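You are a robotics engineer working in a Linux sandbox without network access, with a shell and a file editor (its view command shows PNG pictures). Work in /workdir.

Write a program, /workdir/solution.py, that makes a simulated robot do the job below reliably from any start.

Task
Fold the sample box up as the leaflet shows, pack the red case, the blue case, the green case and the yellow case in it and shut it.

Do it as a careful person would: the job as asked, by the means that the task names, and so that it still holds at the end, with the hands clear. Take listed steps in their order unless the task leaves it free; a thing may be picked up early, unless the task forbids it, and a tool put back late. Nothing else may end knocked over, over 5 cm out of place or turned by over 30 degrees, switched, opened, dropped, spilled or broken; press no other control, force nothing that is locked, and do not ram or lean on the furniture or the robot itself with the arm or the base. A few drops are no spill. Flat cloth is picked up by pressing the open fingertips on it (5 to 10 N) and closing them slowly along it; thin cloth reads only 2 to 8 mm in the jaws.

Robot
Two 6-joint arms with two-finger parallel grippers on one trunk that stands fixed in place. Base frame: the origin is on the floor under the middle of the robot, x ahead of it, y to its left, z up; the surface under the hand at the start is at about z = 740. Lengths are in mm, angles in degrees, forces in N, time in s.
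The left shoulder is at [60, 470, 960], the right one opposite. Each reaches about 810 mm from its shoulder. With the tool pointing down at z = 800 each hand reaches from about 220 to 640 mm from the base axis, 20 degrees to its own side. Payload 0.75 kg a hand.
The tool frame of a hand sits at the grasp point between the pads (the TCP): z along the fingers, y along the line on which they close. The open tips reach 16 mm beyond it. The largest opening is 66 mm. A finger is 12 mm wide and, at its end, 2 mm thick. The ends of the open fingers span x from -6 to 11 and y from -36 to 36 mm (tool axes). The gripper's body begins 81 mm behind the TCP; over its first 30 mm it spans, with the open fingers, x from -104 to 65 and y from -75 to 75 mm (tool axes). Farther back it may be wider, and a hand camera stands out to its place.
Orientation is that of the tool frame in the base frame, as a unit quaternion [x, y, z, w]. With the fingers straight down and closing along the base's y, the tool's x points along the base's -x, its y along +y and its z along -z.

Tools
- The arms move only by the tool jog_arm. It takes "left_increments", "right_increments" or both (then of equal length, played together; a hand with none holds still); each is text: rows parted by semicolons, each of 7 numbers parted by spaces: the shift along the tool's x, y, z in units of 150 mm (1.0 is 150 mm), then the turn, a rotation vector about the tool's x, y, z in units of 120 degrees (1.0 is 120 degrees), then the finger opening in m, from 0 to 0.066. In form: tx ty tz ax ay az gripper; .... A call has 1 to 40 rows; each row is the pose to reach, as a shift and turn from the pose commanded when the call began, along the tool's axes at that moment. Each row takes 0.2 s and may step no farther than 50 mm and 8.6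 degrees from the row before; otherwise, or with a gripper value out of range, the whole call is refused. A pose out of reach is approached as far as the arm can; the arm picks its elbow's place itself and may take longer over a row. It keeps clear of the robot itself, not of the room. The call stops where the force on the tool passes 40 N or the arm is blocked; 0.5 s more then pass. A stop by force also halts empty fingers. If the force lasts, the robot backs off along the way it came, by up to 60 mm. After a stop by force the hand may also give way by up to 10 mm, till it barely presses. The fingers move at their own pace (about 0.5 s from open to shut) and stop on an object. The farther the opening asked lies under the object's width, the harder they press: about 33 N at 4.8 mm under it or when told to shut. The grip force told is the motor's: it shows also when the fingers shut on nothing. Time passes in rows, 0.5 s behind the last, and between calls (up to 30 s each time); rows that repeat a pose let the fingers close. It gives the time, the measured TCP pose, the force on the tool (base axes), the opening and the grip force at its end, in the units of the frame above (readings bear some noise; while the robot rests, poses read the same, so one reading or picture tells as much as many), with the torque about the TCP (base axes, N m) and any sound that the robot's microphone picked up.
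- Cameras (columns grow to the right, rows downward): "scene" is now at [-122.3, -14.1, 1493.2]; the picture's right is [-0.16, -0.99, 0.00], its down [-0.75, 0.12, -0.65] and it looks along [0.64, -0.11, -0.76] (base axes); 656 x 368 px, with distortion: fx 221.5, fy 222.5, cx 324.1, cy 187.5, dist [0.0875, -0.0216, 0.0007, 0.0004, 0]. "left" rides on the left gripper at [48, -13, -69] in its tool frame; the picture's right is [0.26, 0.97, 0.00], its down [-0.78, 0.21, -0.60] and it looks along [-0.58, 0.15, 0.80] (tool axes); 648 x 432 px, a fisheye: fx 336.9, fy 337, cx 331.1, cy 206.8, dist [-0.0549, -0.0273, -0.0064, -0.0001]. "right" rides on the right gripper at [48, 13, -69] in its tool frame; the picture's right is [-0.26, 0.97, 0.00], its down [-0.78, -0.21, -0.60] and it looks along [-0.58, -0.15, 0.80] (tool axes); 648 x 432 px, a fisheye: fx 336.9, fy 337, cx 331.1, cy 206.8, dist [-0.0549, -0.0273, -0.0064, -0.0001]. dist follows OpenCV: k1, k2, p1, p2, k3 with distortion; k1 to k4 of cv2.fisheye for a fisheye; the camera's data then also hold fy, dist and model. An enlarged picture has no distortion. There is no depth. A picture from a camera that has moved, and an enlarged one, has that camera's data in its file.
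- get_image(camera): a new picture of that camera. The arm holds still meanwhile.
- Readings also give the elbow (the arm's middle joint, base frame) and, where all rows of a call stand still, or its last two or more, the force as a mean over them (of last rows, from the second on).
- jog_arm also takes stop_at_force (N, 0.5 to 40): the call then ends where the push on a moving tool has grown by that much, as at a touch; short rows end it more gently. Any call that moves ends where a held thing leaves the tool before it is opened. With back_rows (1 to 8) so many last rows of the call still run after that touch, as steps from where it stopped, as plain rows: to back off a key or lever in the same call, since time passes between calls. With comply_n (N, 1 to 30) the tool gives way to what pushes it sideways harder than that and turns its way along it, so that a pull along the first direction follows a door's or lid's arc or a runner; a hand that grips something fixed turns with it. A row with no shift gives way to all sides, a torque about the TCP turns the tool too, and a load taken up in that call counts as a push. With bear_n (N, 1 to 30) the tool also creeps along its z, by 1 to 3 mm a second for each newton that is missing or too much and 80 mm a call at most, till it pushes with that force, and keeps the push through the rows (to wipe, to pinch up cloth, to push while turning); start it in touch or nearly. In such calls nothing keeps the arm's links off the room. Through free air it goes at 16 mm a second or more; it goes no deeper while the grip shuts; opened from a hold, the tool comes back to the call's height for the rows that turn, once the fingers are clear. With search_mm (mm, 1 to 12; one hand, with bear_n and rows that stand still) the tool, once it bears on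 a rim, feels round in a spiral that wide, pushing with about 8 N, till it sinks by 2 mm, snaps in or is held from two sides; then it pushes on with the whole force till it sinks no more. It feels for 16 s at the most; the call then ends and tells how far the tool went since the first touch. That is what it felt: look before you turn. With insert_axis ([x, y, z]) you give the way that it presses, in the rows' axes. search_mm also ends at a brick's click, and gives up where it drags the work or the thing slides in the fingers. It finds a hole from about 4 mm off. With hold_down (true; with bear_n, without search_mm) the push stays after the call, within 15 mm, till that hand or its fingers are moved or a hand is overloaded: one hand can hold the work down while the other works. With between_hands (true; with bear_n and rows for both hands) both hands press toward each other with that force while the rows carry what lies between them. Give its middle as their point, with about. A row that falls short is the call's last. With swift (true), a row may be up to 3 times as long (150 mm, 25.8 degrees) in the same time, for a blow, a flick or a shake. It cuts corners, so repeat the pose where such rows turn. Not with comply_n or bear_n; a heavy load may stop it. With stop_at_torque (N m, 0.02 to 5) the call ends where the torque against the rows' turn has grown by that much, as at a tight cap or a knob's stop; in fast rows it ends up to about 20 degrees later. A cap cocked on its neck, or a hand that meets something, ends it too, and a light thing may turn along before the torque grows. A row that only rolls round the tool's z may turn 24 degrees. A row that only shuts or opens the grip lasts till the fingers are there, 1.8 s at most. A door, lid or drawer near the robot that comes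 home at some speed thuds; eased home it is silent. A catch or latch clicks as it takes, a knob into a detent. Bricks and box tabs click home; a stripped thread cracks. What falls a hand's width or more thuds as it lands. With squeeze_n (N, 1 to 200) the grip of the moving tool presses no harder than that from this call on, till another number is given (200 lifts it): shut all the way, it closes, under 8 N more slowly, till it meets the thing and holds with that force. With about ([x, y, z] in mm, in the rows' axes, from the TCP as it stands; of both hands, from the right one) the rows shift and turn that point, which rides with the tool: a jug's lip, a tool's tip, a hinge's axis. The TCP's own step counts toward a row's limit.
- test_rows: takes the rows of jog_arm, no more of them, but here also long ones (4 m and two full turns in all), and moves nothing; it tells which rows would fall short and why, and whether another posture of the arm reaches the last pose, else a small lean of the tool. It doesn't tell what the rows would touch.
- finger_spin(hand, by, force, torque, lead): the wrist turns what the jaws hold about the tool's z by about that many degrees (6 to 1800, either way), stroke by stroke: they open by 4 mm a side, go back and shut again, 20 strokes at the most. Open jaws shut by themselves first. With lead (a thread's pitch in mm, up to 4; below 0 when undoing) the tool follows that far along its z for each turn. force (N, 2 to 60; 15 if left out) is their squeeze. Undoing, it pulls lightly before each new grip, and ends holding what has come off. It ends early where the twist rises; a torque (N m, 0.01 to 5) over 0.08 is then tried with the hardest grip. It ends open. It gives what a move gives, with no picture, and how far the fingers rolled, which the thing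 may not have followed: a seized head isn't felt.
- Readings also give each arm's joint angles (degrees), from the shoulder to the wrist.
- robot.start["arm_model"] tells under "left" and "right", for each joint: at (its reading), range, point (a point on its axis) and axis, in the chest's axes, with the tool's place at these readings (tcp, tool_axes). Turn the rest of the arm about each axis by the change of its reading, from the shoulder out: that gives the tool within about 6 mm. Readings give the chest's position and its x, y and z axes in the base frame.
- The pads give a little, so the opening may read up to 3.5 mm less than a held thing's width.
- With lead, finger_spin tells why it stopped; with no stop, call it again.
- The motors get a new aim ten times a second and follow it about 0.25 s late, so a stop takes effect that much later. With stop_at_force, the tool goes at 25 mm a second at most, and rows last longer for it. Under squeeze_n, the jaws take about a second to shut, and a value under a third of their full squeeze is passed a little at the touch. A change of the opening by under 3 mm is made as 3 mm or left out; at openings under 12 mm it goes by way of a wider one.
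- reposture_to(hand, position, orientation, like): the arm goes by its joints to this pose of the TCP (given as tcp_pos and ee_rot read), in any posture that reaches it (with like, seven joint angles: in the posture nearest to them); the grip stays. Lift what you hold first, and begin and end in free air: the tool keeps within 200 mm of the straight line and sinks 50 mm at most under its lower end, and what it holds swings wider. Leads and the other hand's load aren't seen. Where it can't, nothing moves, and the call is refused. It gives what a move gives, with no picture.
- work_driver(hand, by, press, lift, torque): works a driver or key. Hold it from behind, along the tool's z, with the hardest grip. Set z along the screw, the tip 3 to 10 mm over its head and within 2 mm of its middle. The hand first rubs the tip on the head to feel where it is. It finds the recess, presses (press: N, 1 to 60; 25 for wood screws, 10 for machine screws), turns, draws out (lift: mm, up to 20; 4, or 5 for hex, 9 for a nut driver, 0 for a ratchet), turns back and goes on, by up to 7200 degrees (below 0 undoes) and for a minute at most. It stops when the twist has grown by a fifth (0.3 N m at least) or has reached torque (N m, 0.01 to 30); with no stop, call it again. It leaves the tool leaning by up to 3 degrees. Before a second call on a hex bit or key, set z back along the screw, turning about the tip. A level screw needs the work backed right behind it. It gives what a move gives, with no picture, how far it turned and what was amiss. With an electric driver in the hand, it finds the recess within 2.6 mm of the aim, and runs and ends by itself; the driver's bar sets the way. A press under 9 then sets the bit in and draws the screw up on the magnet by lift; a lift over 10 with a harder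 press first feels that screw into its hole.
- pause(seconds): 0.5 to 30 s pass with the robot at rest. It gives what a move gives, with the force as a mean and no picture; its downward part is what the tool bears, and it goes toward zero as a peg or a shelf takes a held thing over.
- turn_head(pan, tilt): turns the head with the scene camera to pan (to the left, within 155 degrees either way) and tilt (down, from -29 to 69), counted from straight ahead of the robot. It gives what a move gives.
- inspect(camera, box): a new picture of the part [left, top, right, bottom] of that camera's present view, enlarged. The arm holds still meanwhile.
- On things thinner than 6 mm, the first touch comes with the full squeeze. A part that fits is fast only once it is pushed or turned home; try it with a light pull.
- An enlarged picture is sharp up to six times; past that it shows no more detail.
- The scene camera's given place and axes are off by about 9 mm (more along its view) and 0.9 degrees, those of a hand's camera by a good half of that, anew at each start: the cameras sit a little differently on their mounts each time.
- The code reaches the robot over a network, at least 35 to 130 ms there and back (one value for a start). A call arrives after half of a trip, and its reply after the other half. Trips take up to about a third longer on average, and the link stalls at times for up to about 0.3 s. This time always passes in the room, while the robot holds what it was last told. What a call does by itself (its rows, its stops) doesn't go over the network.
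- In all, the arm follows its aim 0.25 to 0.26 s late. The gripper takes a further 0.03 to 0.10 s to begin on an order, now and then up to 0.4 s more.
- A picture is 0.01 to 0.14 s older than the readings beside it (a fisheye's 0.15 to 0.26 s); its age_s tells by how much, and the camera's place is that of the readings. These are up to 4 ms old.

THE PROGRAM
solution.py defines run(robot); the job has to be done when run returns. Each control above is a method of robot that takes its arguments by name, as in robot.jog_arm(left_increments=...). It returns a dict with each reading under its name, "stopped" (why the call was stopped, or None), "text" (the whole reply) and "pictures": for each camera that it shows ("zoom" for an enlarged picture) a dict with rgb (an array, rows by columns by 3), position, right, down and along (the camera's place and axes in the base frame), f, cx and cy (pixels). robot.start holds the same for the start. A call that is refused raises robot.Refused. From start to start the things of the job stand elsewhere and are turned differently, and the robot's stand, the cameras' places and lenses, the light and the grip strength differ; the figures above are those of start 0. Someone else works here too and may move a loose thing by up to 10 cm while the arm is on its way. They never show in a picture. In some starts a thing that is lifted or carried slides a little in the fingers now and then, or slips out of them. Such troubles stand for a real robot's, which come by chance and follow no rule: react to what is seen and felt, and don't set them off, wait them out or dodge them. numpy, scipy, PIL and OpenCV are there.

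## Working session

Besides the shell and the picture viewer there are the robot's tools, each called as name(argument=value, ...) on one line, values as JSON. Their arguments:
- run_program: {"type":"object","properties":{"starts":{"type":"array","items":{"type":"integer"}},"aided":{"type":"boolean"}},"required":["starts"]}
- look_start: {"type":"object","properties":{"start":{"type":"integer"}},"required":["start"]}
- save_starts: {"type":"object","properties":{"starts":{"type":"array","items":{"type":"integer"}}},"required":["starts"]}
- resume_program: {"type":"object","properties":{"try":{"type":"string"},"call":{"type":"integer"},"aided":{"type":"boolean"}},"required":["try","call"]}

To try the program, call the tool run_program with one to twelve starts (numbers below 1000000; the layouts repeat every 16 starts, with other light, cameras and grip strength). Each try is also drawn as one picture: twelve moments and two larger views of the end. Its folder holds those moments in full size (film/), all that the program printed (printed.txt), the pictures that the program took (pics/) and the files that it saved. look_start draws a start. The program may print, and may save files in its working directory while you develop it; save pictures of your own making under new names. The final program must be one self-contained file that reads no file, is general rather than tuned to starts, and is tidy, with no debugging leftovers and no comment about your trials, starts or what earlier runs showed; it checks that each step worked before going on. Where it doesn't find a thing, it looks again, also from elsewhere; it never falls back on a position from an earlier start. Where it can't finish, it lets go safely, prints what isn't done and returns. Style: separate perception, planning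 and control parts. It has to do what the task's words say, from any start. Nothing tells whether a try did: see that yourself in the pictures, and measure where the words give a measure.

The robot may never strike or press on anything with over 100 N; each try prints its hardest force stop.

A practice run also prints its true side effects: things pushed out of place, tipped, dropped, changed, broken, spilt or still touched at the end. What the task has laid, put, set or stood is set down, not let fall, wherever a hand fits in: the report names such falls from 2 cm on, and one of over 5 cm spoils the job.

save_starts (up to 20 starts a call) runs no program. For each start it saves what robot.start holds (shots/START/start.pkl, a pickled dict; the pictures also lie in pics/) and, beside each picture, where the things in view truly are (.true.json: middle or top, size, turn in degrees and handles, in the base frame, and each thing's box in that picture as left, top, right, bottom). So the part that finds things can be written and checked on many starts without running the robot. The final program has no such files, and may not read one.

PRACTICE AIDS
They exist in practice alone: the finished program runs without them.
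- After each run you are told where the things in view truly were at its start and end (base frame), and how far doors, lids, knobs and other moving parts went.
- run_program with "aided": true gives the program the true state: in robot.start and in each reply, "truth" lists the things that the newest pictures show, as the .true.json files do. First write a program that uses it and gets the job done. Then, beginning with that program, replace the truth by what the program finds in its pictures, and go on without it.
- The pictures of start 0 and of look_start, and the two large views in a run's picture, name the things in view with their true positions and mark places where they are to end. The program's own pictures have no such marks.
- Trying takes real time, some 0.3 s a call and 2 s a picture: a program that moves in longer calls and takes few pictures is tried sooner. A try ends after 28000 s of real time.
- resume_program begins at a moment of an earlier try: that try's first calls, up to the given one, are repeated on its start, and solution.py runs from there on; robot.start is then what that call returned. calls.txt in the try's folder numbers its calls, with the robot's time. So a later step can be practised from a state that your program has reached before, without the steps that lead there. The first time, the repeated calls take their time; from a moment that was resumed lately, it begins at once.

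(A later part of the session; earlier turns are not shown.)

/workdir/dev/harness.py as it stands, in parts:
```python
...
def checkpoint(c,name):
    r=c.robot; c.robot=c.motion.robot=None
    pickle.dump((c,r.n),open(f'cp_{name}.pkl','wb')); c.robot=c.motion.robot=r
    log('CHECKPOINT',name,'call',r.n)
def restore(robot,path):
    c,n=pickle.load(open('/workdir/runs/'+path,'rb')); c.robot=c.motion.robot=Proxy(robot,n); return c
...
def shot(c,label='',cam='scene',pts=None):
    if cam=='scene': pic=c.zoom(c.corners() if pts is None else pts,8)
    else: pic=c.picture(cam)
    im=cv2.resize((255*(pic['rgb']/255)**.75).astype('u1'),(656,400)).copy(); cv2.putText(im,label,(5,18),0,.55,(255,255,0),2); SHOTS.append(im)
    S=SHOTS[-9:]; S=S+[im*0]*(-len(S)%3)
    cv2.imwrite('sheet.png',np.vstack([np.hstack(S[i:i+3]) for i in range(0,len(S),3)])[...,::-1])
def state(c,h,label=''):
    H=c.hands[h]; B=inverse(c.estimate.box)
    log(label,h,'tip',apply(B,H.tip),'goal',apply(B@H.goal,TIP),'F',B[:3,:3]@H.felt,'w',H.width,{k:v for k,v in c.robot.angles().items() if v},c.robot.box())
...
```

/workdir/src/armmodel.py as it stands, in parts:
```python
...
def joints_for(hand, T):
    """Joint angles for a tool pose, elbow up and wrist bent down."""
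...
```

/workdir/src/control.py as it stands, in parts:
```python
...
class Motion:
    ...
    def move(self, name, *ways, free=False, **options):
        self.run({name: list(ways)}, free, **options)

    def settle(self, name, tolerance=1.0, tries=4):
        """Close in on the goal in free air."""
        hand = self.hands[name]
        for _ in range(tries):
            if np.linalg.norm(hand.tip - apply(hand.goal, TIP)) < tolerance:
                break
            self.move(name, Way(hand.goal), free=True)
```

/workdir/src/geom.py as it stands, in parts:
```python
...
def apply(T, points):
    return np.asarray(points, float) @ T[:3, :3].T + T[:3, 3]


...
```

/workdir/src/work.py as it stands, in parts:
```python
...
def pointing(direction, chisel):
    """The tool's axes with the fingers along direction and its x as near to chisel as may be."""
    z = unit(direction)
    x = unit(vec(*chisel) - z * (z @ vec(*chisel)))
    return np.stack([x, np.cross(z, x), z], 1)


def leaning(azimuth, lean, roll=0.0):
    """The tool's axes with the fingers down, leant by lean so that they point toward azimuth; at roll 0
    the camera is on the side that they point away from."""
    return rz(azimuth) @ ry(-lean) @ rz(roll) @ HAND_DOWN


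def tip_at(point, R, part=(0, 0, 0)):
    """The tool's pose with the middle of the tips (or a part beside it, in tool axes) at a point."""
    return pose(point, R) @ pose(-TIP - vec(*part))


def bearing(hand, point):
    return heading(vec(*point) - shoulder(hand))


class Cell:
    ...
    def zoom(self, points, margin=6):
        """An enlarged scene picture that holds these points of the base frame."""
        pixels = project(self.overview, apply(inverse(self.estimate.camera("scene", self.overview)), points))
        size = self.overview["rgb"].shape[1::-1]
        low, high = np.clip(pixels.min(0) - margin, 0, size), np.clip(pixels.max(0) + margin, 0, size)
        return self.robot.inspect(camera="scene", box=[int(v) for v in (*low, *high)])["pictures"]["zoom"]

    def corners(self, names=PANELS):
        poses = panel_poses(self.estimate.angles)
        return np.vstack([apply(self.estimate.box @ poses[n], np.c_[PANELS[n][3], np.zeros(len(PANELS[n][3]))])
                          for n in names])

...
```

```bash
cd /workdir; cat src/control.py src/work.py dev/harness.py solution.py
```

```text
from vision import *

# ======================================================================================
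# Control
# ======================================================================================

HAND_DOWN = np.diag([-1.0, 1.0, -1.0])


class Hand:
    """One arm: what it was told, what it reads, and how its joints trail their command."""

    def __init__(self, name, start, estimate):
        self.name, self.estimate = name, estimate
        self.command = self.goal = None
        self.grip = WIDE_OPEN
        self.trim = np.zeros((2, 6))        # learnt lag of each joint, turning down and up
        self.sense = np.zeros(6)            # which way each joint last turned
        self.force = np.zeros(3)
        self.take(start)

    def take(self, reply):
        self.read = tool_reading(reply, self.name)
        self.width = reply[self.name + "_grip_width"]
        self.felt = vec(*reply[self.name + "_contact_force"])

    @property
    def tool(self):
        return self.estimate.tool(self.name, self.read)

    @property
    def tip(self):
        return apply(self.tool, TIP)

    def commands(self, steps):
        """The poses to command so that the tool goes through these (pose, force) steps, in spite of
        its sag and of the dead band of its joints."""
        q_now = joints_for(self.name, self.read)
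        commands, self.turned = [], np.zeros(6, bool)
        for tool, force in steps:
            q = self.estimate.joints(self.name, tool)
            frames = joint_frames(self.name, q)
            sag, band = sag_and_friction(frames)
            moves = np.abs(q - q_now) > 0.05
            self.sense = np.where(moves, np.sign(q - q_now), self.sense)
            self.turned |= moves
            q_now = np.where(moves, q, q_now)
            lag = self.sense * band + np.where(self.sense > 0, self.trim[1], self.trim[0])
            push = JOINT_GIVE * joint_torques(frames, apply(tool, TIP), force)
            commands.append(tool_at(self.name, q - sag + lag + push))
        return commands

    def learn(self):
        """After a free move: take part of what each joint fell short into its lag."""
        short = self.estimate.joints(self.name, self.goal) - joints_for(self.name, self.read)
        for j in np.flatnonzero(self.turned & (np.abs(short) < 1.5)):
            row = int(self.sense[j] > 0)
            gain = 0.6 if short[j] * self.sense[j] > 0 else 0.3
            self.trim[row, j] = np.clip(self.trim[row, j] + gain * short[j], -0.6, 0.6)


class Way:
    """A waypoint: the tool's pose, the opening (None: as before), the force to push with at the tip,
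    and the pace in mm a row."""

    def __init__(self, tool, grip=None, force=(0, 0, 0), pace=20.0, rest=0):
        self.tool, self.grip, self.force, self.pace, self.rest = tool, grip, vec(*force), pace, rest


class Motion:
    """Moves one or both hands through waypoints given as true poses."""

    def __init__(self, robot, estimate):
        self.robot = robot
        self.hands = {name: Hand(name, robot.start, estimate) for name in SIDE}

    def take(self, reply):
        for hand in self.hands.values():
            hand.take(reply)
        self.reply = reply
        return reply

    def reposture(self, name, tool):
        hand = self.hands[name]
        self.take(self.robot.reposture_to(hand=name, position=tool[:3, 3].tolist(),
                                          orientation=Rotation.from_matrix(tool[:3, :3]).as_quat().tolist()))
        hand.command, hand.goal, hand.force = tool, hand.tool, np.zeros(3)

    def steps(self, paths):
        """Cut waypoints, played together, into rows of (pose, force, opening) for each hand."""
        last = {n: Way(self.hands[n].goal, self.hands[n].grip, self.hands[n].force) for n in paths}
        rows = {n: [] for n in paths}
        for ways in zip(*paths.values()):
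            count = 1
            for name, way in zip(paths, ways):
                mm, degrees = gap_between(last[name].tool, way.tool)
                count = max(count, int(np.ceil(max(mm / way.pace, degrees / min(6.0, way.pace * 0.6)))))
            rest = max(way.rest for way in ways)
            for name, way in zip(paths, ways):
                a = last[name]
                grip = a.grip if way.grip is None else way.grip
                for k in range(1, count + rest + 1):
                    f = min(k / count, 1.0)
                    tool = blend(a.tool @ pose(TIP), way.tool @ pose(TIP), f) @ pose(-TIP)
                    rows[name].append((tool, a.force + f * (way.force - a.force), a.grip + f * (grip - a.grip)))
                last[name] = Way(way.tool, grip, way.force)
        return rows

    def run(self, paths, free=False, **options):
        """paths: for each hand that moves, its waypoints. free: nothing is touched at their end."""
        rows = self.steps(paths)
        poses, grips = {}, {}
        for name, steps in rows.items():
            hand = self.hands[name]
            poses[name] = hand.commands([step[:2] for step in steps])
            grips[name] = [step[2] for step in steps]
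            hand.goal, hand.force = steps[-1][:2]
        self.play(poses, grips, options)
        if free:
            for name in paths:
                self.hands[name].learn()

    def play(self, poses, grips, options):
        """Send commanded poses, with rows put in where a step would be too long."""
        rows, last = [], {name: self.hands[name].command for name in poses}
        for k in range(len(next(iter(poses.values())))):
            gaps = np.array([gap_between(last[name], poses[name][k]) for name in poses])
            count = int(np.ceil(max((gaps / (45.0, 8.0)).max(), 1e-6)))
            rows += [{name: (blend(last[name], poses[name][k], i / count), grips[name][k]) for name in poses}
                     for i in range(1, count + 1)]
            last = {name: poses[name][k] for name in poses}
        for first in range(0, len(rows), 40):
            batch, texts = rows[first:first + 40], {}
            for name in poses:
                hand = self.hands[name]
                numbers = [np.r_[nudge_of(inverse(hand.command) @ row[name][0]) / ([150] * 3 + [120] * 3),
                                 np.clip(row[name][1], 0, WIDE_OPEN) / 1000] for row in batch]
                texts[name + "_increments"] = ";".join(" ".join("%.6f" % v for v in row) for row in numbers)
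                hand.command, hand.grip = batch[-1][name]
            reply = self.take(self.robot.jog_arm(**texts, **options))
            if reply["stopped"]:
                raise Failed("an arm was stopped: " + reply["stopped"])

    def move(self, name, *ways, free=False, **options):
        self.run({name: list(ways)}, free, **options)

    def settle(self, name, tolerance=1.0, tries=4):
        """Close in on the goal in free air."""
        hand = self.hands[name]
        for _ in range(tries):
            if np.linalg.norm(hand.tip - apply(hand.goal, TIP)) < tolerance:
                break
            self.move(name, Way(hand.goal), free=True)
from control import *


def pointing(direction, chisel):
    """The tool's axes with the fingers along direction and its x as near to chisel as may be."""
    z = unit(direction)
    x = unit(vec(*chisel) - z * (z @ vec(*chisel)))
    return np.stack([x, np.cross(z, x), z], 1)


def leaning(azimuth, lean, roll=0.0):
    """The tool's axes with the fingers down, leant by lean so that they point toward azimuth; at roll 0
    the camera is on the side that they point away from."""
    return rz(azimuth) @ ry(-lean) @ rz(roll) @ HAND_DOWN


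def tip_at(point, R, part=(0, 0, 0)):
    """The tool's pose with the middle of the tips (or a part beside it, in tool axes) at a point."""
    return pose(point, R) @ pose(-TIP - vec(*part))


def bearing(hand, point):
    return heading(vec(*point) - shoulder(hand))


class Cell:
    def __init__(self, robot):
        self.robot = robot
        self.estimate = Estimate(robot.start)
        self.motion = Motion(robot, self.estimate)
        self.hands = self.motion.hands

    def solids(self):
        return [s for h in self.hands.values() for s in arm_solids(h.name, h.tool, h.width)]

    def picture(self, camera):
        return self.robot.get_image(camera=camera)["pictures"][camera]

    def park_pose(self, hand):
        return pose((300, 400 * SIDE[hand], 960), leaning(-30 * SIDE[hand], 0))

    def zoom(self, points, margin=6):
        """An enlarged scene picture that holds these points of the base frame."""
        pixels = project(self.overview, apply(inverse(self.estimate.camera("scene", self.overview)), points))
        size = self.overview["rgb"].shape[1::-1]
        low, high = np.clip(pixels.min(0) - margin, 0, size), np.clip(pixels.max(0) + margin, 0, size)
        return self.robot.inspect(camera="scene", box=[int(v) for v in (*low, *high)])["pictures"]["zoom"]

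    def corners(self, names=PANELS):
        poses = panel_poses(self.estimate.angles)
        return np.vstack([apply(self.estimate.box @ poses[n], np.c_[PANELS[n][3], np.zeros(len(PANELS[n][3]))])
                          for n in names])

    def survey(self):
        est = self.estimate
        for hand in SIDE:
            self.motion.reposture(hand, self.park_pose(hand))
        self.robot.turn_head(pan=0, tilt=55)
        self.overview = self.picture("scene")
        place, match = find_blank(self.overview, est.camera("scene", self.overview), self.solids())
        est.reset(est.BOX, place, (30, 30, 5))
        zoom = self.zoom(self.corners(), 10)
        fits = []
        middle = vec(0, (FLAP_END_V + INNER_END_V) / 2, 0)
        state = est.x.copy(), est.cov.copy()
        for guess in (place, vec(*apply(on_table(*place), 2 * middle)[:2], wrap(place[2] + 180))):
            est.x, est.cov = state[0].copy(), state[1].copy()
            est.reset(est.BOX, guess, (30, 30, 5))
            fits.append((est.see_box("scene", zoom, self.solids(), (20, 14, 10, 6, 4, 3, 3)), est.x, est.cov))
        print("blank", place, match, [f[0] for f in fits])
        _, est.x, est.cov = max(fits, key=lambda f: f[0][0])

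    def look(self, hand, reaches=(8, 5, 3, 3)):
        self.last = self.picture(hand)
        return self.estimate.see_box(hand, self.last, self.solids(), reaches)

    def calibrate(self, hand):
        est, s = self.estimate, SIDE[hand]
        views = [((0, 20 + 40 * s, 45), 20, 0), ((0, 30 * s, 110), 10, 60), ((0, 60 + 60 * s, 120), 15, -60),
                 ((-20, 60 + 130 * s, 90), -10, 0), ((20, 60 * s, 100), 30, 0)]
        for k, (at, lean, roll) in enumerate(views):
            p = apply(est.box, at)
            p[0] = np.clip(p[0], 290, 440)
            T = tip_at(p, leaning(bearing(hand, p), lean, roll))
            if joint_margin(hand, T) < 0:
                print("skip view", k)
                continue
            if k == 0:
                self.motion.move(hand, Way(pose((0, 0, 70)) @ T, pace=40))
            self.motion.move(hand, Way(T, pace=30, rest=1), free=True)
            picture = self.picture(hand)
            if k == 0:
                m = est.see_fingers(hand, picture, self.hands[hand].width)
                print("fingers", len(m), np.median(np.abs(m)))
                continue
            r = est.see_box(hand, picture, self.solids(), (40, 30, 20, 12, 8, 5, 3, 3) if k < 3 else (16, 10, 6, 3, 3))
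            print(hand, k, r, est.x[est.PLAY], est.x[est.BOX])
        self.motion.move(hand, Way(self.park_pose(hand), pace=40), free=True)
import sys, os, pickle, time, builtins, traceback
sys.path.insert(0,'/workdir/src')
from work import *
np.set_printoptions(precision=1, suppress=True, linewidth=170)
OUT=open('out.txt','w')
def log(*a): builtins._print(*[round(float(v),2) if isinstance(v,(float,np.floating)) else v for v in a],file=OUT,flush=True)
if not hasattr(builtins,'_print'): builtins._print=builtins.print
builtins.print=log
TRUE={'front wall':'front','wall top':'top','inner wall':'inner','back wall':'back','lid':'lid','lid flap':'flap'}
for w,t in (('left','-'),('right','+')):
    TRUE.update({w+' side':'side'+t,w+' front ear':'front ear'+t,w+' back ear':'back ear'+t,w+' lid wing':'wing'+t})
class Proxy:
    def __init__(s,robot,n=0): s.r=robot; s.n=n; s.start=robot.start; s.Refused=robot.Refused; s.truth={}; s.fresh={}; s.note(robot.start); s.hist=[]
    def note(s,r):
        s.fresh={}
        for t in r.get('truth',[]): s.truth[t['name']]=t; s.fresh[t['name']]=t
    def __getattr__(s,k):
        f=getattr(s.r,k)
        def g(**kw):
            s.n+=1; r=f(**kw); s.note(r); return r
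        return g
    def angles(s): return {TRUE[n[11:]]:int(t['now']) for n,t in s.fresh.items() if n[11:] in TRUE and n.startswith('sample box')}
    def box(s):
        t=s.fresh.get('sample box'); return t and (t['centre'],t['yaw'],t['tilt'])
def checkpoint(c,name):
    r=c.robot; c.robot=c.motion.robot=None
    pickle.dump((c,r.n),open(f'cp_{name}.pkl','wb')); c.robot=c.motion.robot=r
    log('CHECKPOINT',name,'call',r.n)
def restore(robot,path):
    c,n=pickle.load(open('/workdir/runs/'+path,'rb')); c.robot=c.motion.robot=Proxy(robot,n); return c
SHOTS=[]
def shot(c,label='',cam='scene',pts=None):
    if cam=='scene': pic=c.zoom(c.corners() if pts is None else pts,8)
    else: pic=c.picture(cam)
    im=cv2.resize((255*(pic['rgb']/255)**.75).astype('u1'),(656,400)).copy(); cv2.putText(im,label,(5,18),0,.55,(255,255,0),2); SHOTS.append(im)
    S=SHOTS[-9:]; S=S+[im*0]*(-len(S)%3)
    cv2.imwrite('sheet.png',np.vstack([np.hstack(S[i:i+3]) for i in range(0,len(S),3)])[...,::-1])
def state(c,h,label=''):
    H=c.hands[h]; B=inverse(c.estimate.box)
    log(label,h,'tip',apply(B,H.tip),'goal',apply(B@H.goal,TIP),'F',B[:3,:3]@H.felt,'w',H.width,{k:v for k,v in c.robot.angles().items() if v},c.robot.box())
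def guarded(f):
    def run(robot):
        try: f(robot)
        except Exception: log(traceback.format_exc())
    return run
import sys; sys.path.insert(0,'/workdir/dev')
from harness import *
@guarded
def run(robot):
    c=Cell(Proxy(robot))
    c.survey()
    for h in SIDE: c.calibrate(h)
    log(c.estimate.x[:45]); log(np.sqrt(np.diag(c.estimate.cov))[:45]); log(c.robot.box())
    for h in SIDE: log(c.hands[h].trim*10)
    checkpoint(c,'cal')
```

```bash
cd /workdir; cat src/vision.py
```

```text
from boxmodel import *

# ======================================================================================
# Perception
# ======================================================================================

PLATE_X, PLATE_Z = 174.0, 834.0         # front edge of the plate that the arms stand on


def camera_pose(picture):
    U, _, V = np.linalg.svd(np.stack([picture["right"], picture["down"], picture["along"]], 1))
    return pose(picture["position"], U @ V)


def tool_reading(reply, hand):
    return pose(reply[hand + "_tcp_pos"], Rotation.from_quat(reply[hand + "_ee_rot"]).as_matrix())


def project(picture, points):
    """Pixels of points that are given in the camera's frame."""
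    x, y, z = points[..., 0], points[..., 1], points[..., 2]
    k = picture.get("dist")
    if picture.get("model") == "fisheye":
        r = np.hypot(x, y) + 1e-9
        angle = np.arctan2(r, z)
        t = np.minimum(angle, 1.3) ** 2
        scale = angle * (1 + t * (k[0] + t * (k[1] + t * (k[2] + t * k[3])))) / r
        a, b = x * scale, y * scale
    else:
        a, b = x / np.maximum(z, 1.0), y / np.maximum(z, 1.0)
        if picture.get("model") == "radial":
            t = np.minimum(a * a + b * b, 3.2)
            g = 1 + t * (k[0] + t * (k[1] + t * k[4]))
            a, b = (a * g + 2 * k[2] * a * b + k[3] * (t + 2 * a * a),
                    b * g + k[2] * (t + 2 * b * b) + 2 * k[3] * a * b)
    return np.stack([a * picture["f"] + picture["cx"], b * picture.get("fy", picture["f"]) + picture["cy"]], -1)


def sample(image, pixels, order=1):
    return map_coordinates(image, [pixels[..., 1], pixels[..., 0]], order=order)


def brownness(rgb):
    f = cv2.GaussianBlur(rgb.astype("f4"), (0, 0), 0.7)
    return f[..., 0] - f[..., 2]


def block(x, y, z):
    return np.array([(a, b, c) for a in x for b in y for c in z], float)


FINGER_SECTIONS = ((16, (-1.6, 8.7), (0, 1.5)), (-10, (-10.5, 14.2), (2.3, 12)), (-36, (-19, 19.5), (4.6, 23)),
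                   (-44, (-23, 25), (5.3, 25)), (-54, (-26, 29), (6, 26.5)), (-81, (-20, 22), (6.5, 27)))


def finger_solids(opening):
    """Convex pieces of both fingers, as corner points in the tool frame."""
    solids = []
    for s in (1, -1):
        rings = [block(x, s * (opening / 2 + vec(*y)), (z,)) for z, x, y in FINGER_SECTIONS]
        solids += [np.vstack(pair) for pair in zip(rings, rings[1:])]
    return solids


def hand_body_solids(hand):
    return [block((-32, 36), (-75, 75), (-81, -114)), block((40, 70), (-SIDE[hand] * 3, -SIDE[hand] * 30), (-68, -100)),
            block((-104, -30), (-26, 26), (-88, -150)), block((-32, 32), (-32, 32), (-114, -225))]


def arm_solids(hand, tool, opening):
    """Convex pieces of a whole arm in the base frame."""
    frames = joint_frames(hand, joints_for(hand, tool))
    solids = [apply(tool, solid) for solid in finger_solids(opening) + hand_body_solids(hand)]
    solids.append(apply(frames[2], block((-40, 330), (-48, 48), (-36, 36))))
    solids.append(apply(frames[1], block((-36, 85), (-55, 55), (-40, 335))))
    return solids


def blot_out(mask, picture, solid):
    """Clear the pixels that a convex solid (camera frame) covers."""
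    i, j = np.triu_indices(len(solid), 1)
    f = np.linspace(0, 1, 7)[:, None, None]
    points = (solid[i] * (1 - f) + solid[j] * f).reshape(-1, 3)
    points = points[points[:, 2] > 4]
    if len(points) > 2:
        pixels = np.clip(project(picture, points), -4000, 4000).astype(np.int32)
        cv2.fillConvexPoly(mask, cv2.convexHull(pixels), 0)


def clear_view(picture, camera, solids, margin):
    """1 where the picture shows the room and not the robot."""
    height, width = picture["rgb"].shape[:2]
    mask = np.ones((height, width), np.uint8)
    if picture.get("model") == "fisheye":
        rows, columns = np.mgrid[:height, :width]
        mask[np.hypot(columns - picture["cx"], rows - picture["cy"]) > 0.93 * picture["f"]] = 0
    plate = [block((-200, PLATE_X), (y, y + 150), (PLATE_Z - 62, PLATE_Z)) for y in range(-600, 600, 150)]
    for solid in solids + plate:
        blot_out(mask, picture, apply(inverse(camera), solid))
    return cv2.erode(mask, np.ones((2 * margin + 1,) * 2, np.uint8), borderValue=0)


def falling_edges(image, clear, pixels, normals, reach, level):
    """Offsets along the normals to where the image falls most sharply nearby, and where that was found."""
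    steps = np.arange(-reach - 2, reach + 2.1, 0.5)
    line = pixels[:, None] + normals[:, None] * steps[None, :, None]
    values, seen = sample(image, line), sample(clear, line, 0) > 0
    fall = (values[:, :-4] - values[:, 4:]) * (seen[:, :-4] & seen[:, 4:])
    a, b, c = fall[:, :-2], fall[:, 1:-1], fall[:, 2:]
    peak = (b >= a) & (b > c) & (b > level / 2) & seen[:, :-6] & seen[:, 6:]
    score = peak * np.minimum(b, level) * np.exp(-0.5 * (steps[3:-3] / reach) ** 2)
    i, j = np.arange(len(pixels)), score.argmax(1)
    a, b, c = a[i, j], b[i, j], c[i, j]
    return steps[3:-3][j] + 0.5 * np.clip(0.5 * (a - c) / (a - 2 * b + c - 1e-9), -1, 1), score.max(1) > 0


def finger_outline(opening):
    """Points on the edges of the fingers that a hand's own camera sees against the room, and their directions."""
    points, along = [], []
    for s in (1, -1):
        y = s * opening / 2
        edges = [((8.7, y + s * 0.46, 16), (0.208, s * 0.414, -1), s, np.linspace(2, 30, 15))]
        if opening > 15:
            edges += [((8.7, y, 16), (-1, 0, 0), -s, np.linspace(2.5, 8, 5)),
                      ((-1.6, y, 16), (-0.331, s * 0.088, -1), -s, np.linspace(3, 30, 12))]
        for start, direction, sense, lengths in edges:
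            points += [vec(*start) + vec(*direction) * d for d in lengths]
            along += [vec(*direction) * sense] * len(lengths)
    return np.array(points), np.array(along)


def first_hits(poses, eye, rays):
    """For rays from the eye (box frame): how many ray lengths away the nearest panel is, and its number."""
    nearest, which = np.full(len(rays), np.inf), np.full(len(rays), -1)
    for number, (name, (_, _, _, outline)) in enumerate(PANELS.items()):
        T = inverse(poses[name])
        o, d = apply(T, eye), rays @ T[:3, :3].T
        for z in (0.0, CARD):
            t = (z - o[2]) / np.where(np.abs(d[:, 2]) < 1e-9, 1e-9, d[:, 2])
            at = o[:2] + t[:, None] * d[:, :2]
            hit = (t > 0) & (t < nearest) & inside_polygon(outline, at)
            if name == "floor":
                hit &= ~((np.abs(np.abs(at[:, 0]) - 51) < 18) & (np.abs(at[:, 1] + 69.75) < 2.25))
            nearest[hit], which[hit] = t[hit], number
    return nearest, which


def fold_points(poses, panel, points):
    stack = np.array([poses[name] for name in PANELS])[panel]
    return np.einsum("nij,nj->ni", stack[:, :3, :3], points) + stack[:, :3, 3]


class Estimate:
    """What is known of the arms' and cameras' errors and of the box, as a mean and a covariance."""

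    ARM = {"left": slice(0, 9), "right": slice(15, 24)}
    MOUNT = {"left": slice(9, 15), "right": slice(24, 30), "scene": slice(30, 36)}
    PLAY = slice(36, 42)        # the error of the hand in the picture at hand that the model leaves
    BOX = slice(42, 45)
    ANGLES = slice(45, 45 + len(HINGES))

    def __init__(self, start):
        arm = [1, 1.2, 1.5, 2.5, 2, 2, 4, 4, 4, 4, 4, 4, 0.4, 0.4, 0.4]
        spread = vec(*arm, *arm, 7, 7, 9, 0.7, 0.7, 0.7, *[1] * 6, 1, 1, 1, *[0.05] * len(HINGES))
        self.x, self.cov = np.zeros(len(spread)), np.diag(spread ** 2)
        self.mount = {h: inverse(tool_reading(start, h)) @ camera_pose(start["pictures"][h]) for h in SIDE}

    @property
    def box(self):
        return on_table(*self.x[self.BOX])

    @property
    def angles(self):
        return dict(zip(HINGES, self.x[self.ANGLES]))

    def tool(self, hand, read):
        return true_tool(hand, read, self.x[self.ARM[hand]])

    def joints(self, hand, tool):
        return joints_to_read(hand, tool, self.x[self.ARM[hand]])

    def reset(self, part, mean, spread):
        self.x[part] = mean
        self.cov[part, :] = self.cov[:, part] = 0
        self.cov[part, part] = np.diag(np.asarray(spread, float) ** 2)

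    def box_may_have_moved(self, mm, degrees):
        self.cov[self.BOX, self.BOX] += np.diag(vec(mm, mm, degrees) ** 2)

    def expect(self, hinge, angle, spread):
        i = self.ANGLES.start + HINGES.index(hinge)
        self.reset(slice(i, i + 1), angle, [spread])

    def camera(self, name, picture, x=None):
        """The true pose of the camera that took a picture."""
        x = self.x if x is None else x
        if name == "scene":
            return camera_pose(picture) @ nudge(x[self.MOUNT[name]])
        tool = true_tool(name, camera_pose(picture) @ inverse(self.mount[name]), x[self.ARM[name]])
        return tool @ nudge(x[self.PLAY]) @ self.camera_in_tool(name, x)

    def camera_in_tool(self, hand, x):
        return nudge(x[self.MOUNT[hand]]) @ self.mount[hand]

    def refine(self, measure, free, reaches):
        """Fit the state to edges. measure(x, reach) searches for them and gives a function of the state
        for their misses in pixels, and their weights. Returns the last misses."""
        prior, information = self.x.copy(), np.linalg.inv(self.cov)
        x, gained, misses = self.x.copy(), 0, np.zeros(0)
        for reach in reaches:
            miss, weight = measure(x, reach)
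            if len(weight) < 8:
                return np.zeros(0)
            misses = miss(x)
            J = np.zeros((len(misses), len(x)))
            for i in free:
                step = np.zeros(len(x))
                step[i] = 0.01
                J[:, i] = (miss(x + step) - misses) / 0.01
            scale, dx = max(reach / 5, 0.6), np.zeros(len(x))
            for widen in (3, 2, 1.4, 1, 1):
                w = weight / scale ** 2 / (1 + ((misses + J @ dx) / (scale * widen)) ** 2) ** 2
                gained = J.T @ (J * w[:, None])
                dx = -np.linalg.solve(information + gained, J.T @ (w * misses) + information @ (x - prior))
            x, misses = x + dx, misses + J @ dx
        self.x, self.cov = x, np.linalg.inv(information + gained)
        return misses

    def see_fingers(self, hand, picture, opening):
        """Find the camera's place on the hand from its fingertips, seen against the card."""
        image = brownness(picture["rgb"])
        clear = np.ones(image.shape, np.uint8)
        points, along = finger_outline(opening)

        def pixels(x, at):
            return project(picture, apply(inverse(self.camera_in_tool(hand, x)), at))

        def measure(x, reach):
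            p = pixels(x, points)
            n = unit(pixels(x, points + 0.3 * along) - p)[:, ::-1] * (-1, 1)
            offset, found = falling_edges(image, clear, p, n, reach, np.percentile(image, 85) / 2.5)
            target, n, at = (p + n * offset[:, None])[found], n[found], points[found]
            return lambda y: ((pixels(y, at) - target) * n).sum(1), np.full(len(at), 0.3)

        part = self.MOUNT[hand]
        return self.refine(measure, range(part.start, part.stop), (40, 30, 20, 12, 6, 3, 3))

    def see_box(self, name, picture, solids, reaches):
        """Update from the outline of the box in a picture; solids are the robot's parts that may hide it."""
        self.reset(self.PLAY, 0, (0.7, 0.7, 0.5, 0.15, 0.15, 0.15))
        image = brownness(picture["rgb"])
        clear = clear_view(picture, self.camera(name, picture), solids, 4 + reaches[0] // 4)
        level = max(np.percentile(image[clear > 0], 95) / 2.5, 10) if clear.any() else 10
        folded = {}

        def view(x):
            key = x[self.ANGLES].tobytes()
            if key not in folded:
                folded[key] = panel_poses(dict(zip(HINGES, x[self.ANGLES])))
            return inverse(self.camera(name, picture, x)) @ on_table(*x[self.BOX]), folded[key]

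        def measure(x, reach):
            to_camera, poses = view(x)
            eye = inverse(to_camera)[:3, 3]
            faces = np.array([CARD * (apply(inverse(poses[p]), eye)[2] > CARD / 2) for p in PANELS])
            keep = ~RIM_IS_CREASE
            panel = RIM_PANEL[keep]
            flat = np.c_[RIM_AT[keep], faces[panel]]
            out = np.c_[RIM_NORMAL[keep], np.zeros(len(flat))]
            at, beside, ahead = (fold_points(poses, panel, flat + d) for d in (0, out, np.cross(UP, out)))
            inner = fold_points(poses, panel, flat - 0.3 * out)
            outer = fold_points(poses, panel, flat + 1.5 * out)
            behind, what = first_hits(poses, eye, outer - eye)
            shown = (first_hits(poses, eye, inner - eye)[0] > 0.999) & ((what < 0) | (what == panel))
            p, p_out, p_ahead = (project(picture, apply(to_camera, a)) for a in (at, beside, ahead))
            n = unit(p_ahead - p)[:, ::-1] * (1, -1)
            across = ((p_out - p) * n).sum(1)
            n *= np.sign(across)[:, None]
            shown &= (apply(to_camera, at)[:, 2] > 20) & (np.abs(across) > 0.2) & (sample(clear, p, 0) > 0)
            panel, flat, p, n, edge = panel[shown], flat[shown], p[shown], n[shown], RIM_EDGE[keep][shown]
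            self.expected = len(p)
            if not len(p):
                return None, ()
            offset, found = falling_edges(image, clear, p, n, reach, level)
            panel, flat, target, n, edge = (a[found] for a in (panel, flat, p + n * offset[:, None], n, edge))
            self.matched = (p, target)

            def miss(y):
                T, P = view(y)
                return ((project(picture, apply(T, fold_points(P, panel, flat))) - target) * n).sum(1)
            return miss, 1 / np.maximum(np.bincount(edge)[edge] / 1.5, 3) if len(edge) else ()

        parts = [self.MOUNT[name], self.BOX] + ([self.ARM[name], self.PLAY] if name in SIDE else [])
        free = [i for part in parts for i in range(part.start, part.stop)]
        free += [i for i in range(self.ANGLES.start, self.ANGLES.stop) if self.cov[i, i] > 0.01]
        misses = self.refine(measure, free, reaches)
        return np.sum(np.abs(misses) < 1.2), self.expected


def table_view(picture, camera, xs, ys, z):
    """The pixels at which the picture shows a grid of points at one height."""
    X, Y = np.meshgrid(xs, ys, indexing="ij")
    return project(picture, apply(inverse(camera), np.stack([X, Y, np.full_like(X, z)], -1))).astype("f4")


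def find_blank(picture, camera, solids):
    """The place and turn of the flat blank in a picture of the table, and how well it matches (0 to 1)."""
    cell, half = 4.0, 85
    xs, ys = np.arange(-240, 1100, cell), np.arange(-760, 760, cell)
    pixels = table_view(picture, camera, xs, ys, TABLE_Z + CARD)
    rgb = cv2.remap(picture["rgb"], pixels, None, cv2.INTER_LINEAR).astype("f4")
    seen = cv2.remap(clear_view(picture, camera, solids, 2), pixels, None, cv2.INTER_NEAREST) > 0
    r, g, b = rgb[..., 0], rgb[..., 1], rgb[..., 2]
    card = (r > 55) & (r - b > 0.24 * r) & (g > 0.62 * r) & (g < 0.92 * r) & (b > 0.3 * r)
    evidence = (np.where(card, 1, -1) * seen).astype("f4")
    best = (-np.inf,)
    for yaw in np.arange(-180, 180, 3.0):
        shape = np.zeros((2 * half + 1,) * 2, np.uint8)
        for _, _, _, outline in PANELS.values():
            corners = outline @ rz(yaw)[:2, :2].T / cell + half
            cv2.fillPoly(shape, [np.round(corners[:, ::-1] * 16).astype(np.int32)], 1, shift=4)
        template = 2 * shape.astype("f4") - cv2.dilate(shape, np.ones((9, 9), np.uint8))
        scores = cv2.matchTemplate(evidence, template, cv2.TM_CCORR)
        i, j = np.unravel_index(scores.argmax(), scores.shape)
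        if scores[i, j] > best[0]:
            best = (scores[i, j], xs[i + half], ys[j + half], yaw, scores[i, j] / np.abs(template).sum())
    return vec(*best[1:4]), best[4]
```

```bash
cd /workdir; ls runs/008_start10 runs/008_start10/pics start0/pics; cat runs/008_start10/out.txt; tail -5 runs/008_start10/calls.txt; cat shots/10/pics/*scene*.true.json 2>/dev/null | head -c 6000; ls shots/10 pics | head -30
```

```text
runs/008_start10:
calls.txt
cp_cal.pkl
film
film.png
out.txt
pics
printed.txt
solution.py

runs/008_start10/pics:
000_left.json
000_left.png
000_right.json
000_right.png
000_scene.json
000_scene.png
004_scene.json
004_scene.png
005_zoom.json
005_zoom.png
008_left.json
008_left.png
011_left.json
011_left.png
013_left.json
013_left.png
016_left.json
016_left.png
019_left.json
019_left.png
024_right.json
024_right.png
026_right.json
026_right.png
029_right.json
029_right.png
031_right.json
031_right.png
034_right.json
034_right.png

start0/pics:
000_left.json
000_left.png
000_right.json
000_right.png
000_scene.json
000_scene.png
blank [356. -20.  -6.] 0.88 [(np.int64(395), 403), (np.int64(53), 424)]
fingers 50 0.14
left 1 (np.int64(127), 154) [-0.  0.  0.  0.  0.  0.] [358.8 -26.8  -7.8]
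left 2 (np.int64(202), 268) [-0.9 -0.2 -0.3  0.  -0.  -0.1] [361.7 -25.6  -8.1]
left 3 (np.int64(163), 180) [-0.4 -0.  -0.3 -0.  -0.1 -0. ] [360.  -25.8  -7.9]
left 4 (np.int64(155), 172) [ 0.   0.  -0.1  0.  -0.  -0.1] [359.3 -25.6  -7.8]
fingers 56 0.13
right 1 (np.int64(180), 191) [ 0.  0.  0.  0. -0.  0.] [360.6 -24.8  -7.7]
right 2 (np.int64(108), 114) [-0.1 -0.3  0.2 -0.   0.   0. ] [361.1 -24.1  -7.7]
right 3 (np.int64(108), 113) [-0.3  0.2  0.2 -0.   0.  -0. ] [362.9 -23.9  -7.4]
right 4 (np.int64(222), 245) [-0.   0.6  0.1 -0.2  0.1  0. ] [361.2 -24.1  -7.6]
[  1.    0.5  -0.3  -1.9   0.2  -0.2   1.5   0.5   2.9  -1.5  -4.    4.2   0.1  -0.3  -0.3  -0.    0.   -0.3   1.3  -1.1   0.1  -0.8  -0.5   0.1  -1.6  -2.4   1.7  -0.2
   0.5  -0.2  -0.1   1.6  -4.    0.9   0.1  -0.2  -0.    0.6   0.1  -0.2   0.1   0.  361.2 -24.1  -7.6]
[0.3 0.5 0.7 0.2 0.5 0.3 3.5 2.9 2.8 0.1 0.1 0.3 0.1 0.1 0.1 0.4 0.5 0.6 0.2 0.4 0.3 3.5 3.  2.5 0.1 0.1 0.2 0.1 0.1 0.1 3.5 3.  1.9 0.1 0.2 0.3 0.6 0.6 0.4 0.1 0.1 0.1
 3.1 3.4 0.3]
([357.0, -25.0, 741.0], -8.0, 0)
[[-0.2 -1.1  0.   0.6  0.4 -0.5]
 [ 0.6 -0.4  1.3 -0.3  0.3  0.4]]
[[-1.2 -0.9  0.6  0.1 -0.5 -0.4]
 [ 1.2 -1.1  0.8  0.6  1.5  0.2]]
CHECKPOINT cal call 29
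25 40.4 s jog_arm
26 40.5 s get_image
27 42.7 s jog_arm
28 42.8 s get_image
29 45.3 s jog_arm
{"time_s": 0.0, "things": [{"name": "sample box", "centre": [357.0, -25.0, 741.0], "size": [183.0, 153.0, 3.0], "yaw": -8.0, "tilt": 0, "foot_top_z": [740.0, 743.0], "box": [296, 177, 340, 220]}, {"name": "red case", "centre": [339.0, -344.0, 749.0], "size": [41.0, 41.0, 18.0], "yaw": -161.0, "tilt": 0, "foot_top_z": [740.0, 758.0], "box": [396, 189, 412, 202]}, {"name": "sample box inside", "top": [357.0, -24.0, 743.0], "size": [156.0, 116.0], "yaw": -8.0}, {"name": "blue case", "centre": [377.0, -268.0, 749.0], "size": [41.0, 41.0, 18.0], "yaw": 156.0, "tilt": 0, "foot_top_z": [740.0, 758.0], "box": [375, 182, 388, 195]}, {"name": "green case", "centre": [276.0, 315.0, 749.0], "size": [41.0, 41.0, 18.0], "yaw": 180.0, "tilt": 0, "foot_top_z": [740.0, 758.0], "box": [216, 215, 232, 228]}, {"name": "yellow case", "centre": [474.0, 343.0, 749.0], "size": [41.0, 41.0, 18.0], "yaw": -114.0, "tilt": 0, "foot_top_z": [740.0, 758.0], "box": [217, 171, 233, 184]}, {"name": "sample box inner wall", "centre": [337.0, -174.0, 741.0], "handles": [[335.0, -188.0, 741.0]], "moves": "turns", "axis": [-0.99, 0.14, 0.0], "pivot": [340.0, -152.0, 741.0], "now": 0.0, "shut_open": [90.0, 0.0], "box": [353, 180, 366, 220]}, {"name": "sample box wall top", "centre": [340.0, -149.0, 741.0], "moves": "turns", "axis": [-0.99, 0.14, 0.0], "pivot": [340.0, -146.0, 741.0], "now": -0.0, "shut_open": [90.0, 0.0], "box": [351, 180, 354, 220]}, {"name": "sample box front wall", "centre": [343.0, -124.0, 741.0], "moves": "turns", "axis": [-0.99, 0.14, 0.0], "pivot": [347.0, -101.0, 741.0], "now": -0.0, "shut_open": [90.0, 0.0], "box": [339, 179, 352, 221]}, {"name": "sample box right front ear", "centre": [456.0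, -141.0, 741.0], "handles": [[449.0, -163.0, 741.0]], "moves": "turns", "axis": [-0.99, 0.14, 0.0], "pivot": [461.0, -113.0, 741.0], "now": -0.0, "shut_open": [90.0, 0.0], "box": [340, 171, 354, 180]}, {"name": "sample box lid", "centre": [383.0, 166.0, 741.0], "moves": "turns", "axis": [0.99, -0.14, 0.0], "pivot": [373.0, 95.0, 741.0], "now": 0.0, "shut_open": [90.0, 0.0], "box": [245, 176, 292, 217]}, {"name": "sample box left front ear", "centre": [230.0, -111.0, 741.0], "handles": [[236.0, -134.0, 741.0]], "moves": "turns", "axis": [-0.99, 0.14, 0.0], "pivot": [233.0, -82.0, 741.0], "now": -0.0, "shut_open": [90.0, 0.0], "box": [338, 221, 354, 230]}, {"name": "sample box right side", "centre": [470.0, -41.0, 741.0], "moves": "turns", "axis": [-0.14, -0.99, 0.0], "pivot": [448.0, -38.0, 741.0], "now": 0.0, "shut_open": [90.0, 0.0], "box": [303, 169, 340, 180]}, {"name": "sample box lid flap", "centre": [395.0, 255.0, 741.0], "handles": [[397.0, 266.0, 741.0]], "moves": "turns", "axis": [0.99, -0.14, 0.0], "pivot": [393.0, 237.0, 741.0], "now": 0.0, "shut_open": [90.0, 0.0], "box": [236, 177, 256, 213]}, {"name": "sample box left lid wing", "centre": [280.0, 183.0, 741.0], "handles": [[270.0, 195.0, 741.0]], "moves": "turns", "axis": [0.14, 0.99, 0.0], "pivot": [297.0, 178.0, 741.0], "now": 0.0, "shut_open": [90.0, 0.0], "box": [247, 214, 283, 224]}, {"name": "sample box back wall", "centre": [370.0, 73.0, 741.0], "moves": "turns", "axis": [0.99, -0.14, 0.0], "pivot": [367.0, 51.0, 741.0], "now": -0.0, "shut_open": [90.0, 0.0], "box": [284, 177, 302, 218]}]}pics:

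shots/10:
pics
start.pkl
```

View /workdir/start0/pics/000_scene.png

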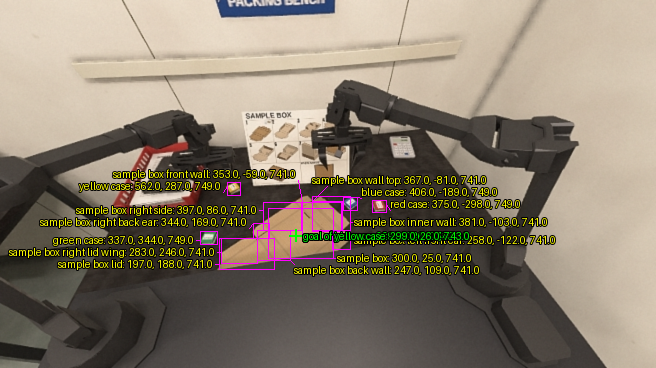

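```bash
cd /workdir; ls runs/002_start7/pics runs/003_start7/pics | head -60; python3 -c "
import json
for f in ['runs/002_start7/pics','runs/003_start7/pics']:
    import glob
    for g in sorted(glob.glob(f+'/*zoom.json')):
        d=json.load(open(g)); print(g,{k:d[k] for k in d if k in ('f','cx','cy','position')})
"
```

```text
runs/002_start7/pics:
000_left.json
000_left.png
000_right.json
000_right.png
000_scene.json
000_scene.png
004_scene.json
004_scene.png
005_zoom.json
005_zoom.png
006_zoom.json
006_zoom.png
007_zoom.json
007_zoom.png
008_zoom.json
008_zoom.png
009_zoom.json
009_zoom.png
010_zoom.json
010_zoom.png

runs/003_start7/pics:
000_left.json
000_left.png
000_right.json
000_right.png
000_scene.json
000_scene.png
004_scene.json
004_scene.png
005_zoom.json
005_zoom.png
006_zoom.json
006_zoom.png
007_zoom.json
007_zoom.png
008_zoom.json
008_zoom.png
009_zoom.json
009_zoom.png
010_zoom.json
010_zoom.png
011_zoom.json
011_zoom.png
012_zoom.json
012_zoom.png
013_zoom.json
013_zoom.png
015_right.json
015_right.png
016_zoom.json
016_zoom.png
018_right.json
018_right.png
019_zoom.json
019_zoom.png
runs/002_start7/pics/005_zoom.json {'position': [-121.8, -0.1, 1492.3], 'f': 953.1, 'cx': 510.6, 'cy': 330.2}
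runs/002_start7/pics/006_zoom.json {'position': [-121.8, -0.1, 1492.3], 'f': 1744.3, 'cx': 817.9, 'cy': 603.9}
runs/002_start7/pics/007_zoom.json {'position': [-121.8, -0.1, 1492.3], 'f': 1753.5, 'cx': 447.7, 'cy': 607.6}
runs/002_start7/pics/008_zoom.json {'position': [-121.8, -0.1, 1492.3], 'f': 1739.7, 'cx': 817.8, 'cy': 326.4}
runs/002_start7/pics/009_zoom.json {'position': [-121.8, -0.1, 1492.3], 'f': 1737.4, 'cx': 446.9, 'cy': 326.5}
runs/002_start7/pics/010_zoom.json {'position': [-121.8, -0.1, 1492.3], 'f': 877.3, 'cx': 371.6, 'cy': 23.6}
runs/003_start7/pics/005_zoom.json {'position': [-121.7, -0.0, 1492.4], 'f': 1058.3, 'cx': 418.3, 'cy': 476.4}
runs/003_start7/pics/006_zoom.json {'position': [-121.7, -0.0, 1492.4], 'f': 2839.3, 'cx': 899.9, 'cy': 1142.0}
runs/003_start7/pics/007_zoom.json {'position': [-121.7, -0.0, 1492.4], 'f': 2818.6, 'cx': 293.7, 'cy': 1162.1}
runs/003_start7/pics/008_zoom.json {'position': [-121.7, -0.0, 1492.4], 'f': 2832.4, 'cx': 900.1, 'cy': 891.9}
runs/003_start7/pics/009_zoom.json {'position': [-121.7, -0.0, 1492.4], 'f': 2811.8, 'cx': 293.8, 'cy': 912.9}
runs/003_start7/pics/010_zoom.json {'position': [-121.7, -0.0, 1492.4], 'f': 1661.8, 'cx': 470.9, 'cy': 201.1}
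runs/003_start7/pics/011_zoom.json {'position': [-121.7, -0.0, 1492.4], 'f': 1668.9, 'cx': 84.6, 'cy': 201.4}
runs/003_start7/pics/012_zoom.json {'position': [-121.7, -0.0, 1492.4], 'f': 1661.8, 'cx': 470.9, 'cy': 23.2}
runs/003_start7/pics/013_zoom.json {'position': [-121.7, -0.0, 1492.4], 'f': 1668.9, 'cx': 84.6, 'cy': 22.5}
runs/003_start7/pics/016_zoom.json {'position': [369.3, -88.8, 960.7], 'f': 288.3, 'cx': 345.0, 'cy': 425.6}
runs/003_start7/pics/019_zoom.json {'position': [-121.7, -0.0, 1492.4], 'f': 1304.3, 'cx': 137.7, 'cy': 314.5}
```

View /workdir/runs/003_start7/pics/005_zoom.png

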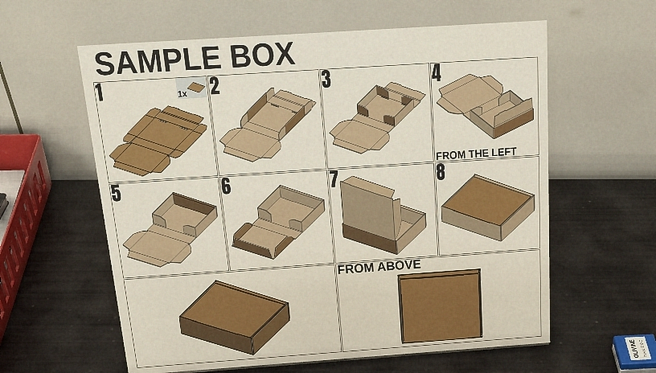

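View /workdir/runs/008_start10/film.png

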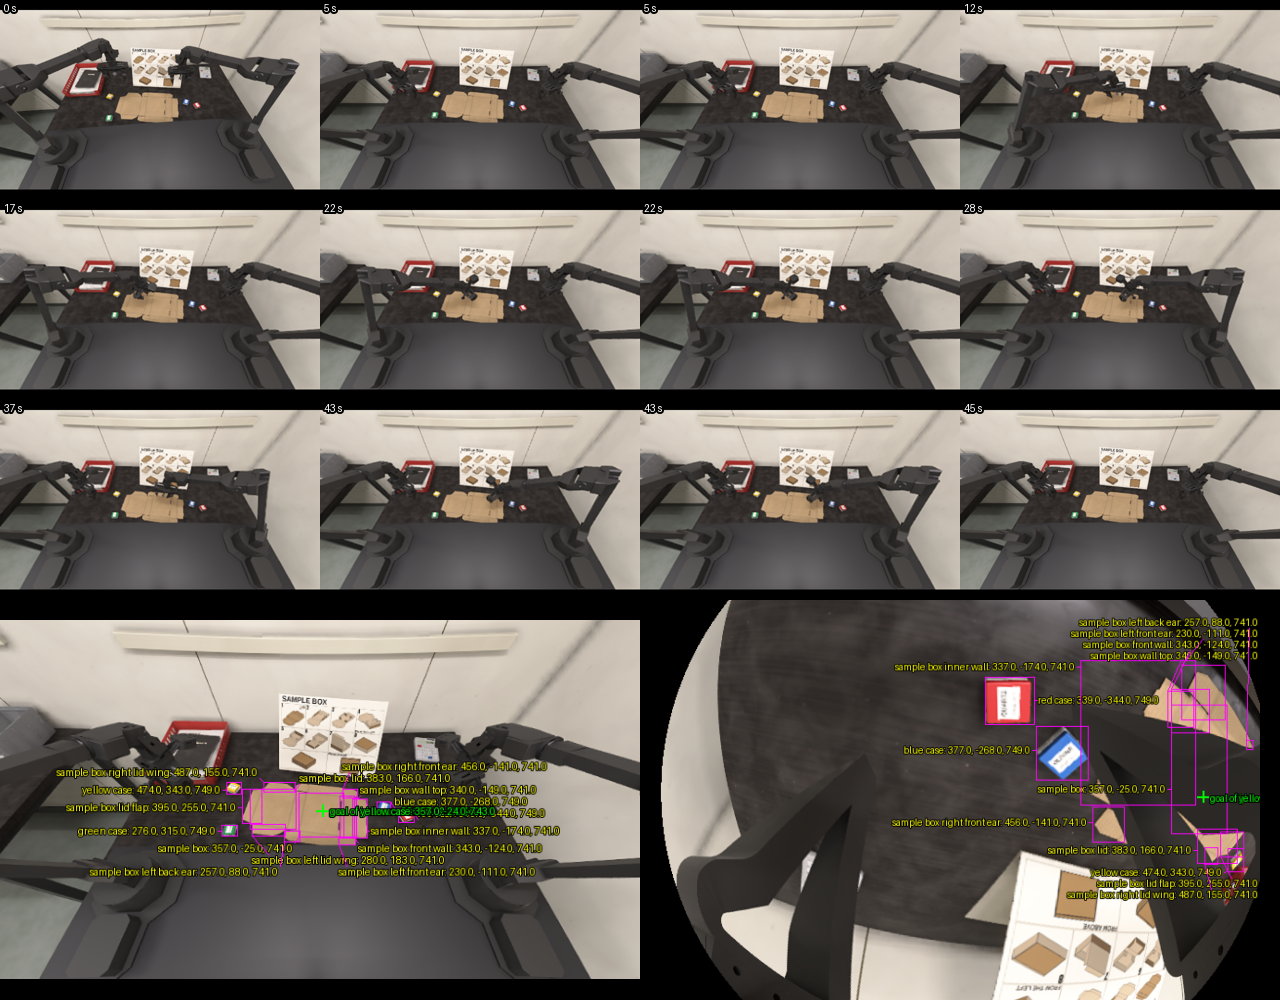

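```bash
cd /workdir; cat > solution.py <<'EOF'
import sys; sys.path.insert(0,'/workdir/dev')
from harness import *
@guarded
def run(robot):
    c=restore(robot,'008_start10/cp_cal.pkl'); m=c.motion; B=c.estimate.box; RB=B[:3,:3]
    P=lambda *a: apply(B,a)
    # hold
    p=P(0,35,CARD); R=leaning(bearing('left',p),25,0)
    m.move('left',Way(tip_at(p+60*UP,R),0,pace=40),Way(tip_at(p+10*UP,R),rest=1),free=True); m.settle('left'); state(c,'left','above')
    m.move('left',Way(tip_at(p,R),pace=4),Way(tip_at(p,R),force=(0,0,-8),rest=2)); state(c,'left','hold')
    checkpoint(c,'hold')
    # right: outer finger's inner face at the edge
    v=-45
    for sg in (1,-1):
        R=RB@pointing((-sin(8),0,-cos(8)),(0,sg,0)); print(sg,joints_for('right',tip_at(P(110,v,0),R)))
    R=RB@pointing((-sin(8),0,-cos(8)),(0,-1,0))
    s=np.sign((RB.T@R)[0,1]); part=(0,s*33,0)
    T=lambda u,z: tip_at(P(u,v,z),R,part)
    m.move('right',Way(T(143,70),66,pace=40),Way(T(143,10),rest=1),free=True); m.settle('right'); state(c,'right','above')
    shot(c,'above',pts=c.corners(['side+','floor','front ear+']))
    m.move('right',Way(T(143,0),pace=4),Way(T(143,0),force=(0,0,-1.5),rest=1)); state(c,'right','down')
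    m.move('right',Way(T(136.6,0),force=(0,0,-1.5),pace=3),Way(T(136.6,0),force=RB@vec(-3,0,-1),rest=1)); state(c,'right','in')
    shot(c,'in','right')
    for a in (5,10,20,30,45,60,75,90,105,120):
        r=45.1 if a<=30 else 45.1-(a-30)*0.3
        r=max(r,33)
        f=3 if a<25 else 0
        m.move('right',Way(T(91.5+r*cos(a)+1.4*sin(a),1.4+r*sin(a)-1.4*cos(a)),force=RB@vec(-f*cos(a),0,-f*sin(a)),pace=4,rest=1)); state(c,'right',str(a))
        if a in (20,60,90,120): shot(c,str(a),pts=c.corners(['side+','floor','front ear+']))
    m.move('right',Way(T(120,70),pace=10,rest=1)); state(c,'right','off')
    shot(c,'off',pts=c.corners(['side+','floor','front ear+']))
    c.robot.pause(seconds=10); state(c,'right','later')
EOF
```

```text
(no output)
```

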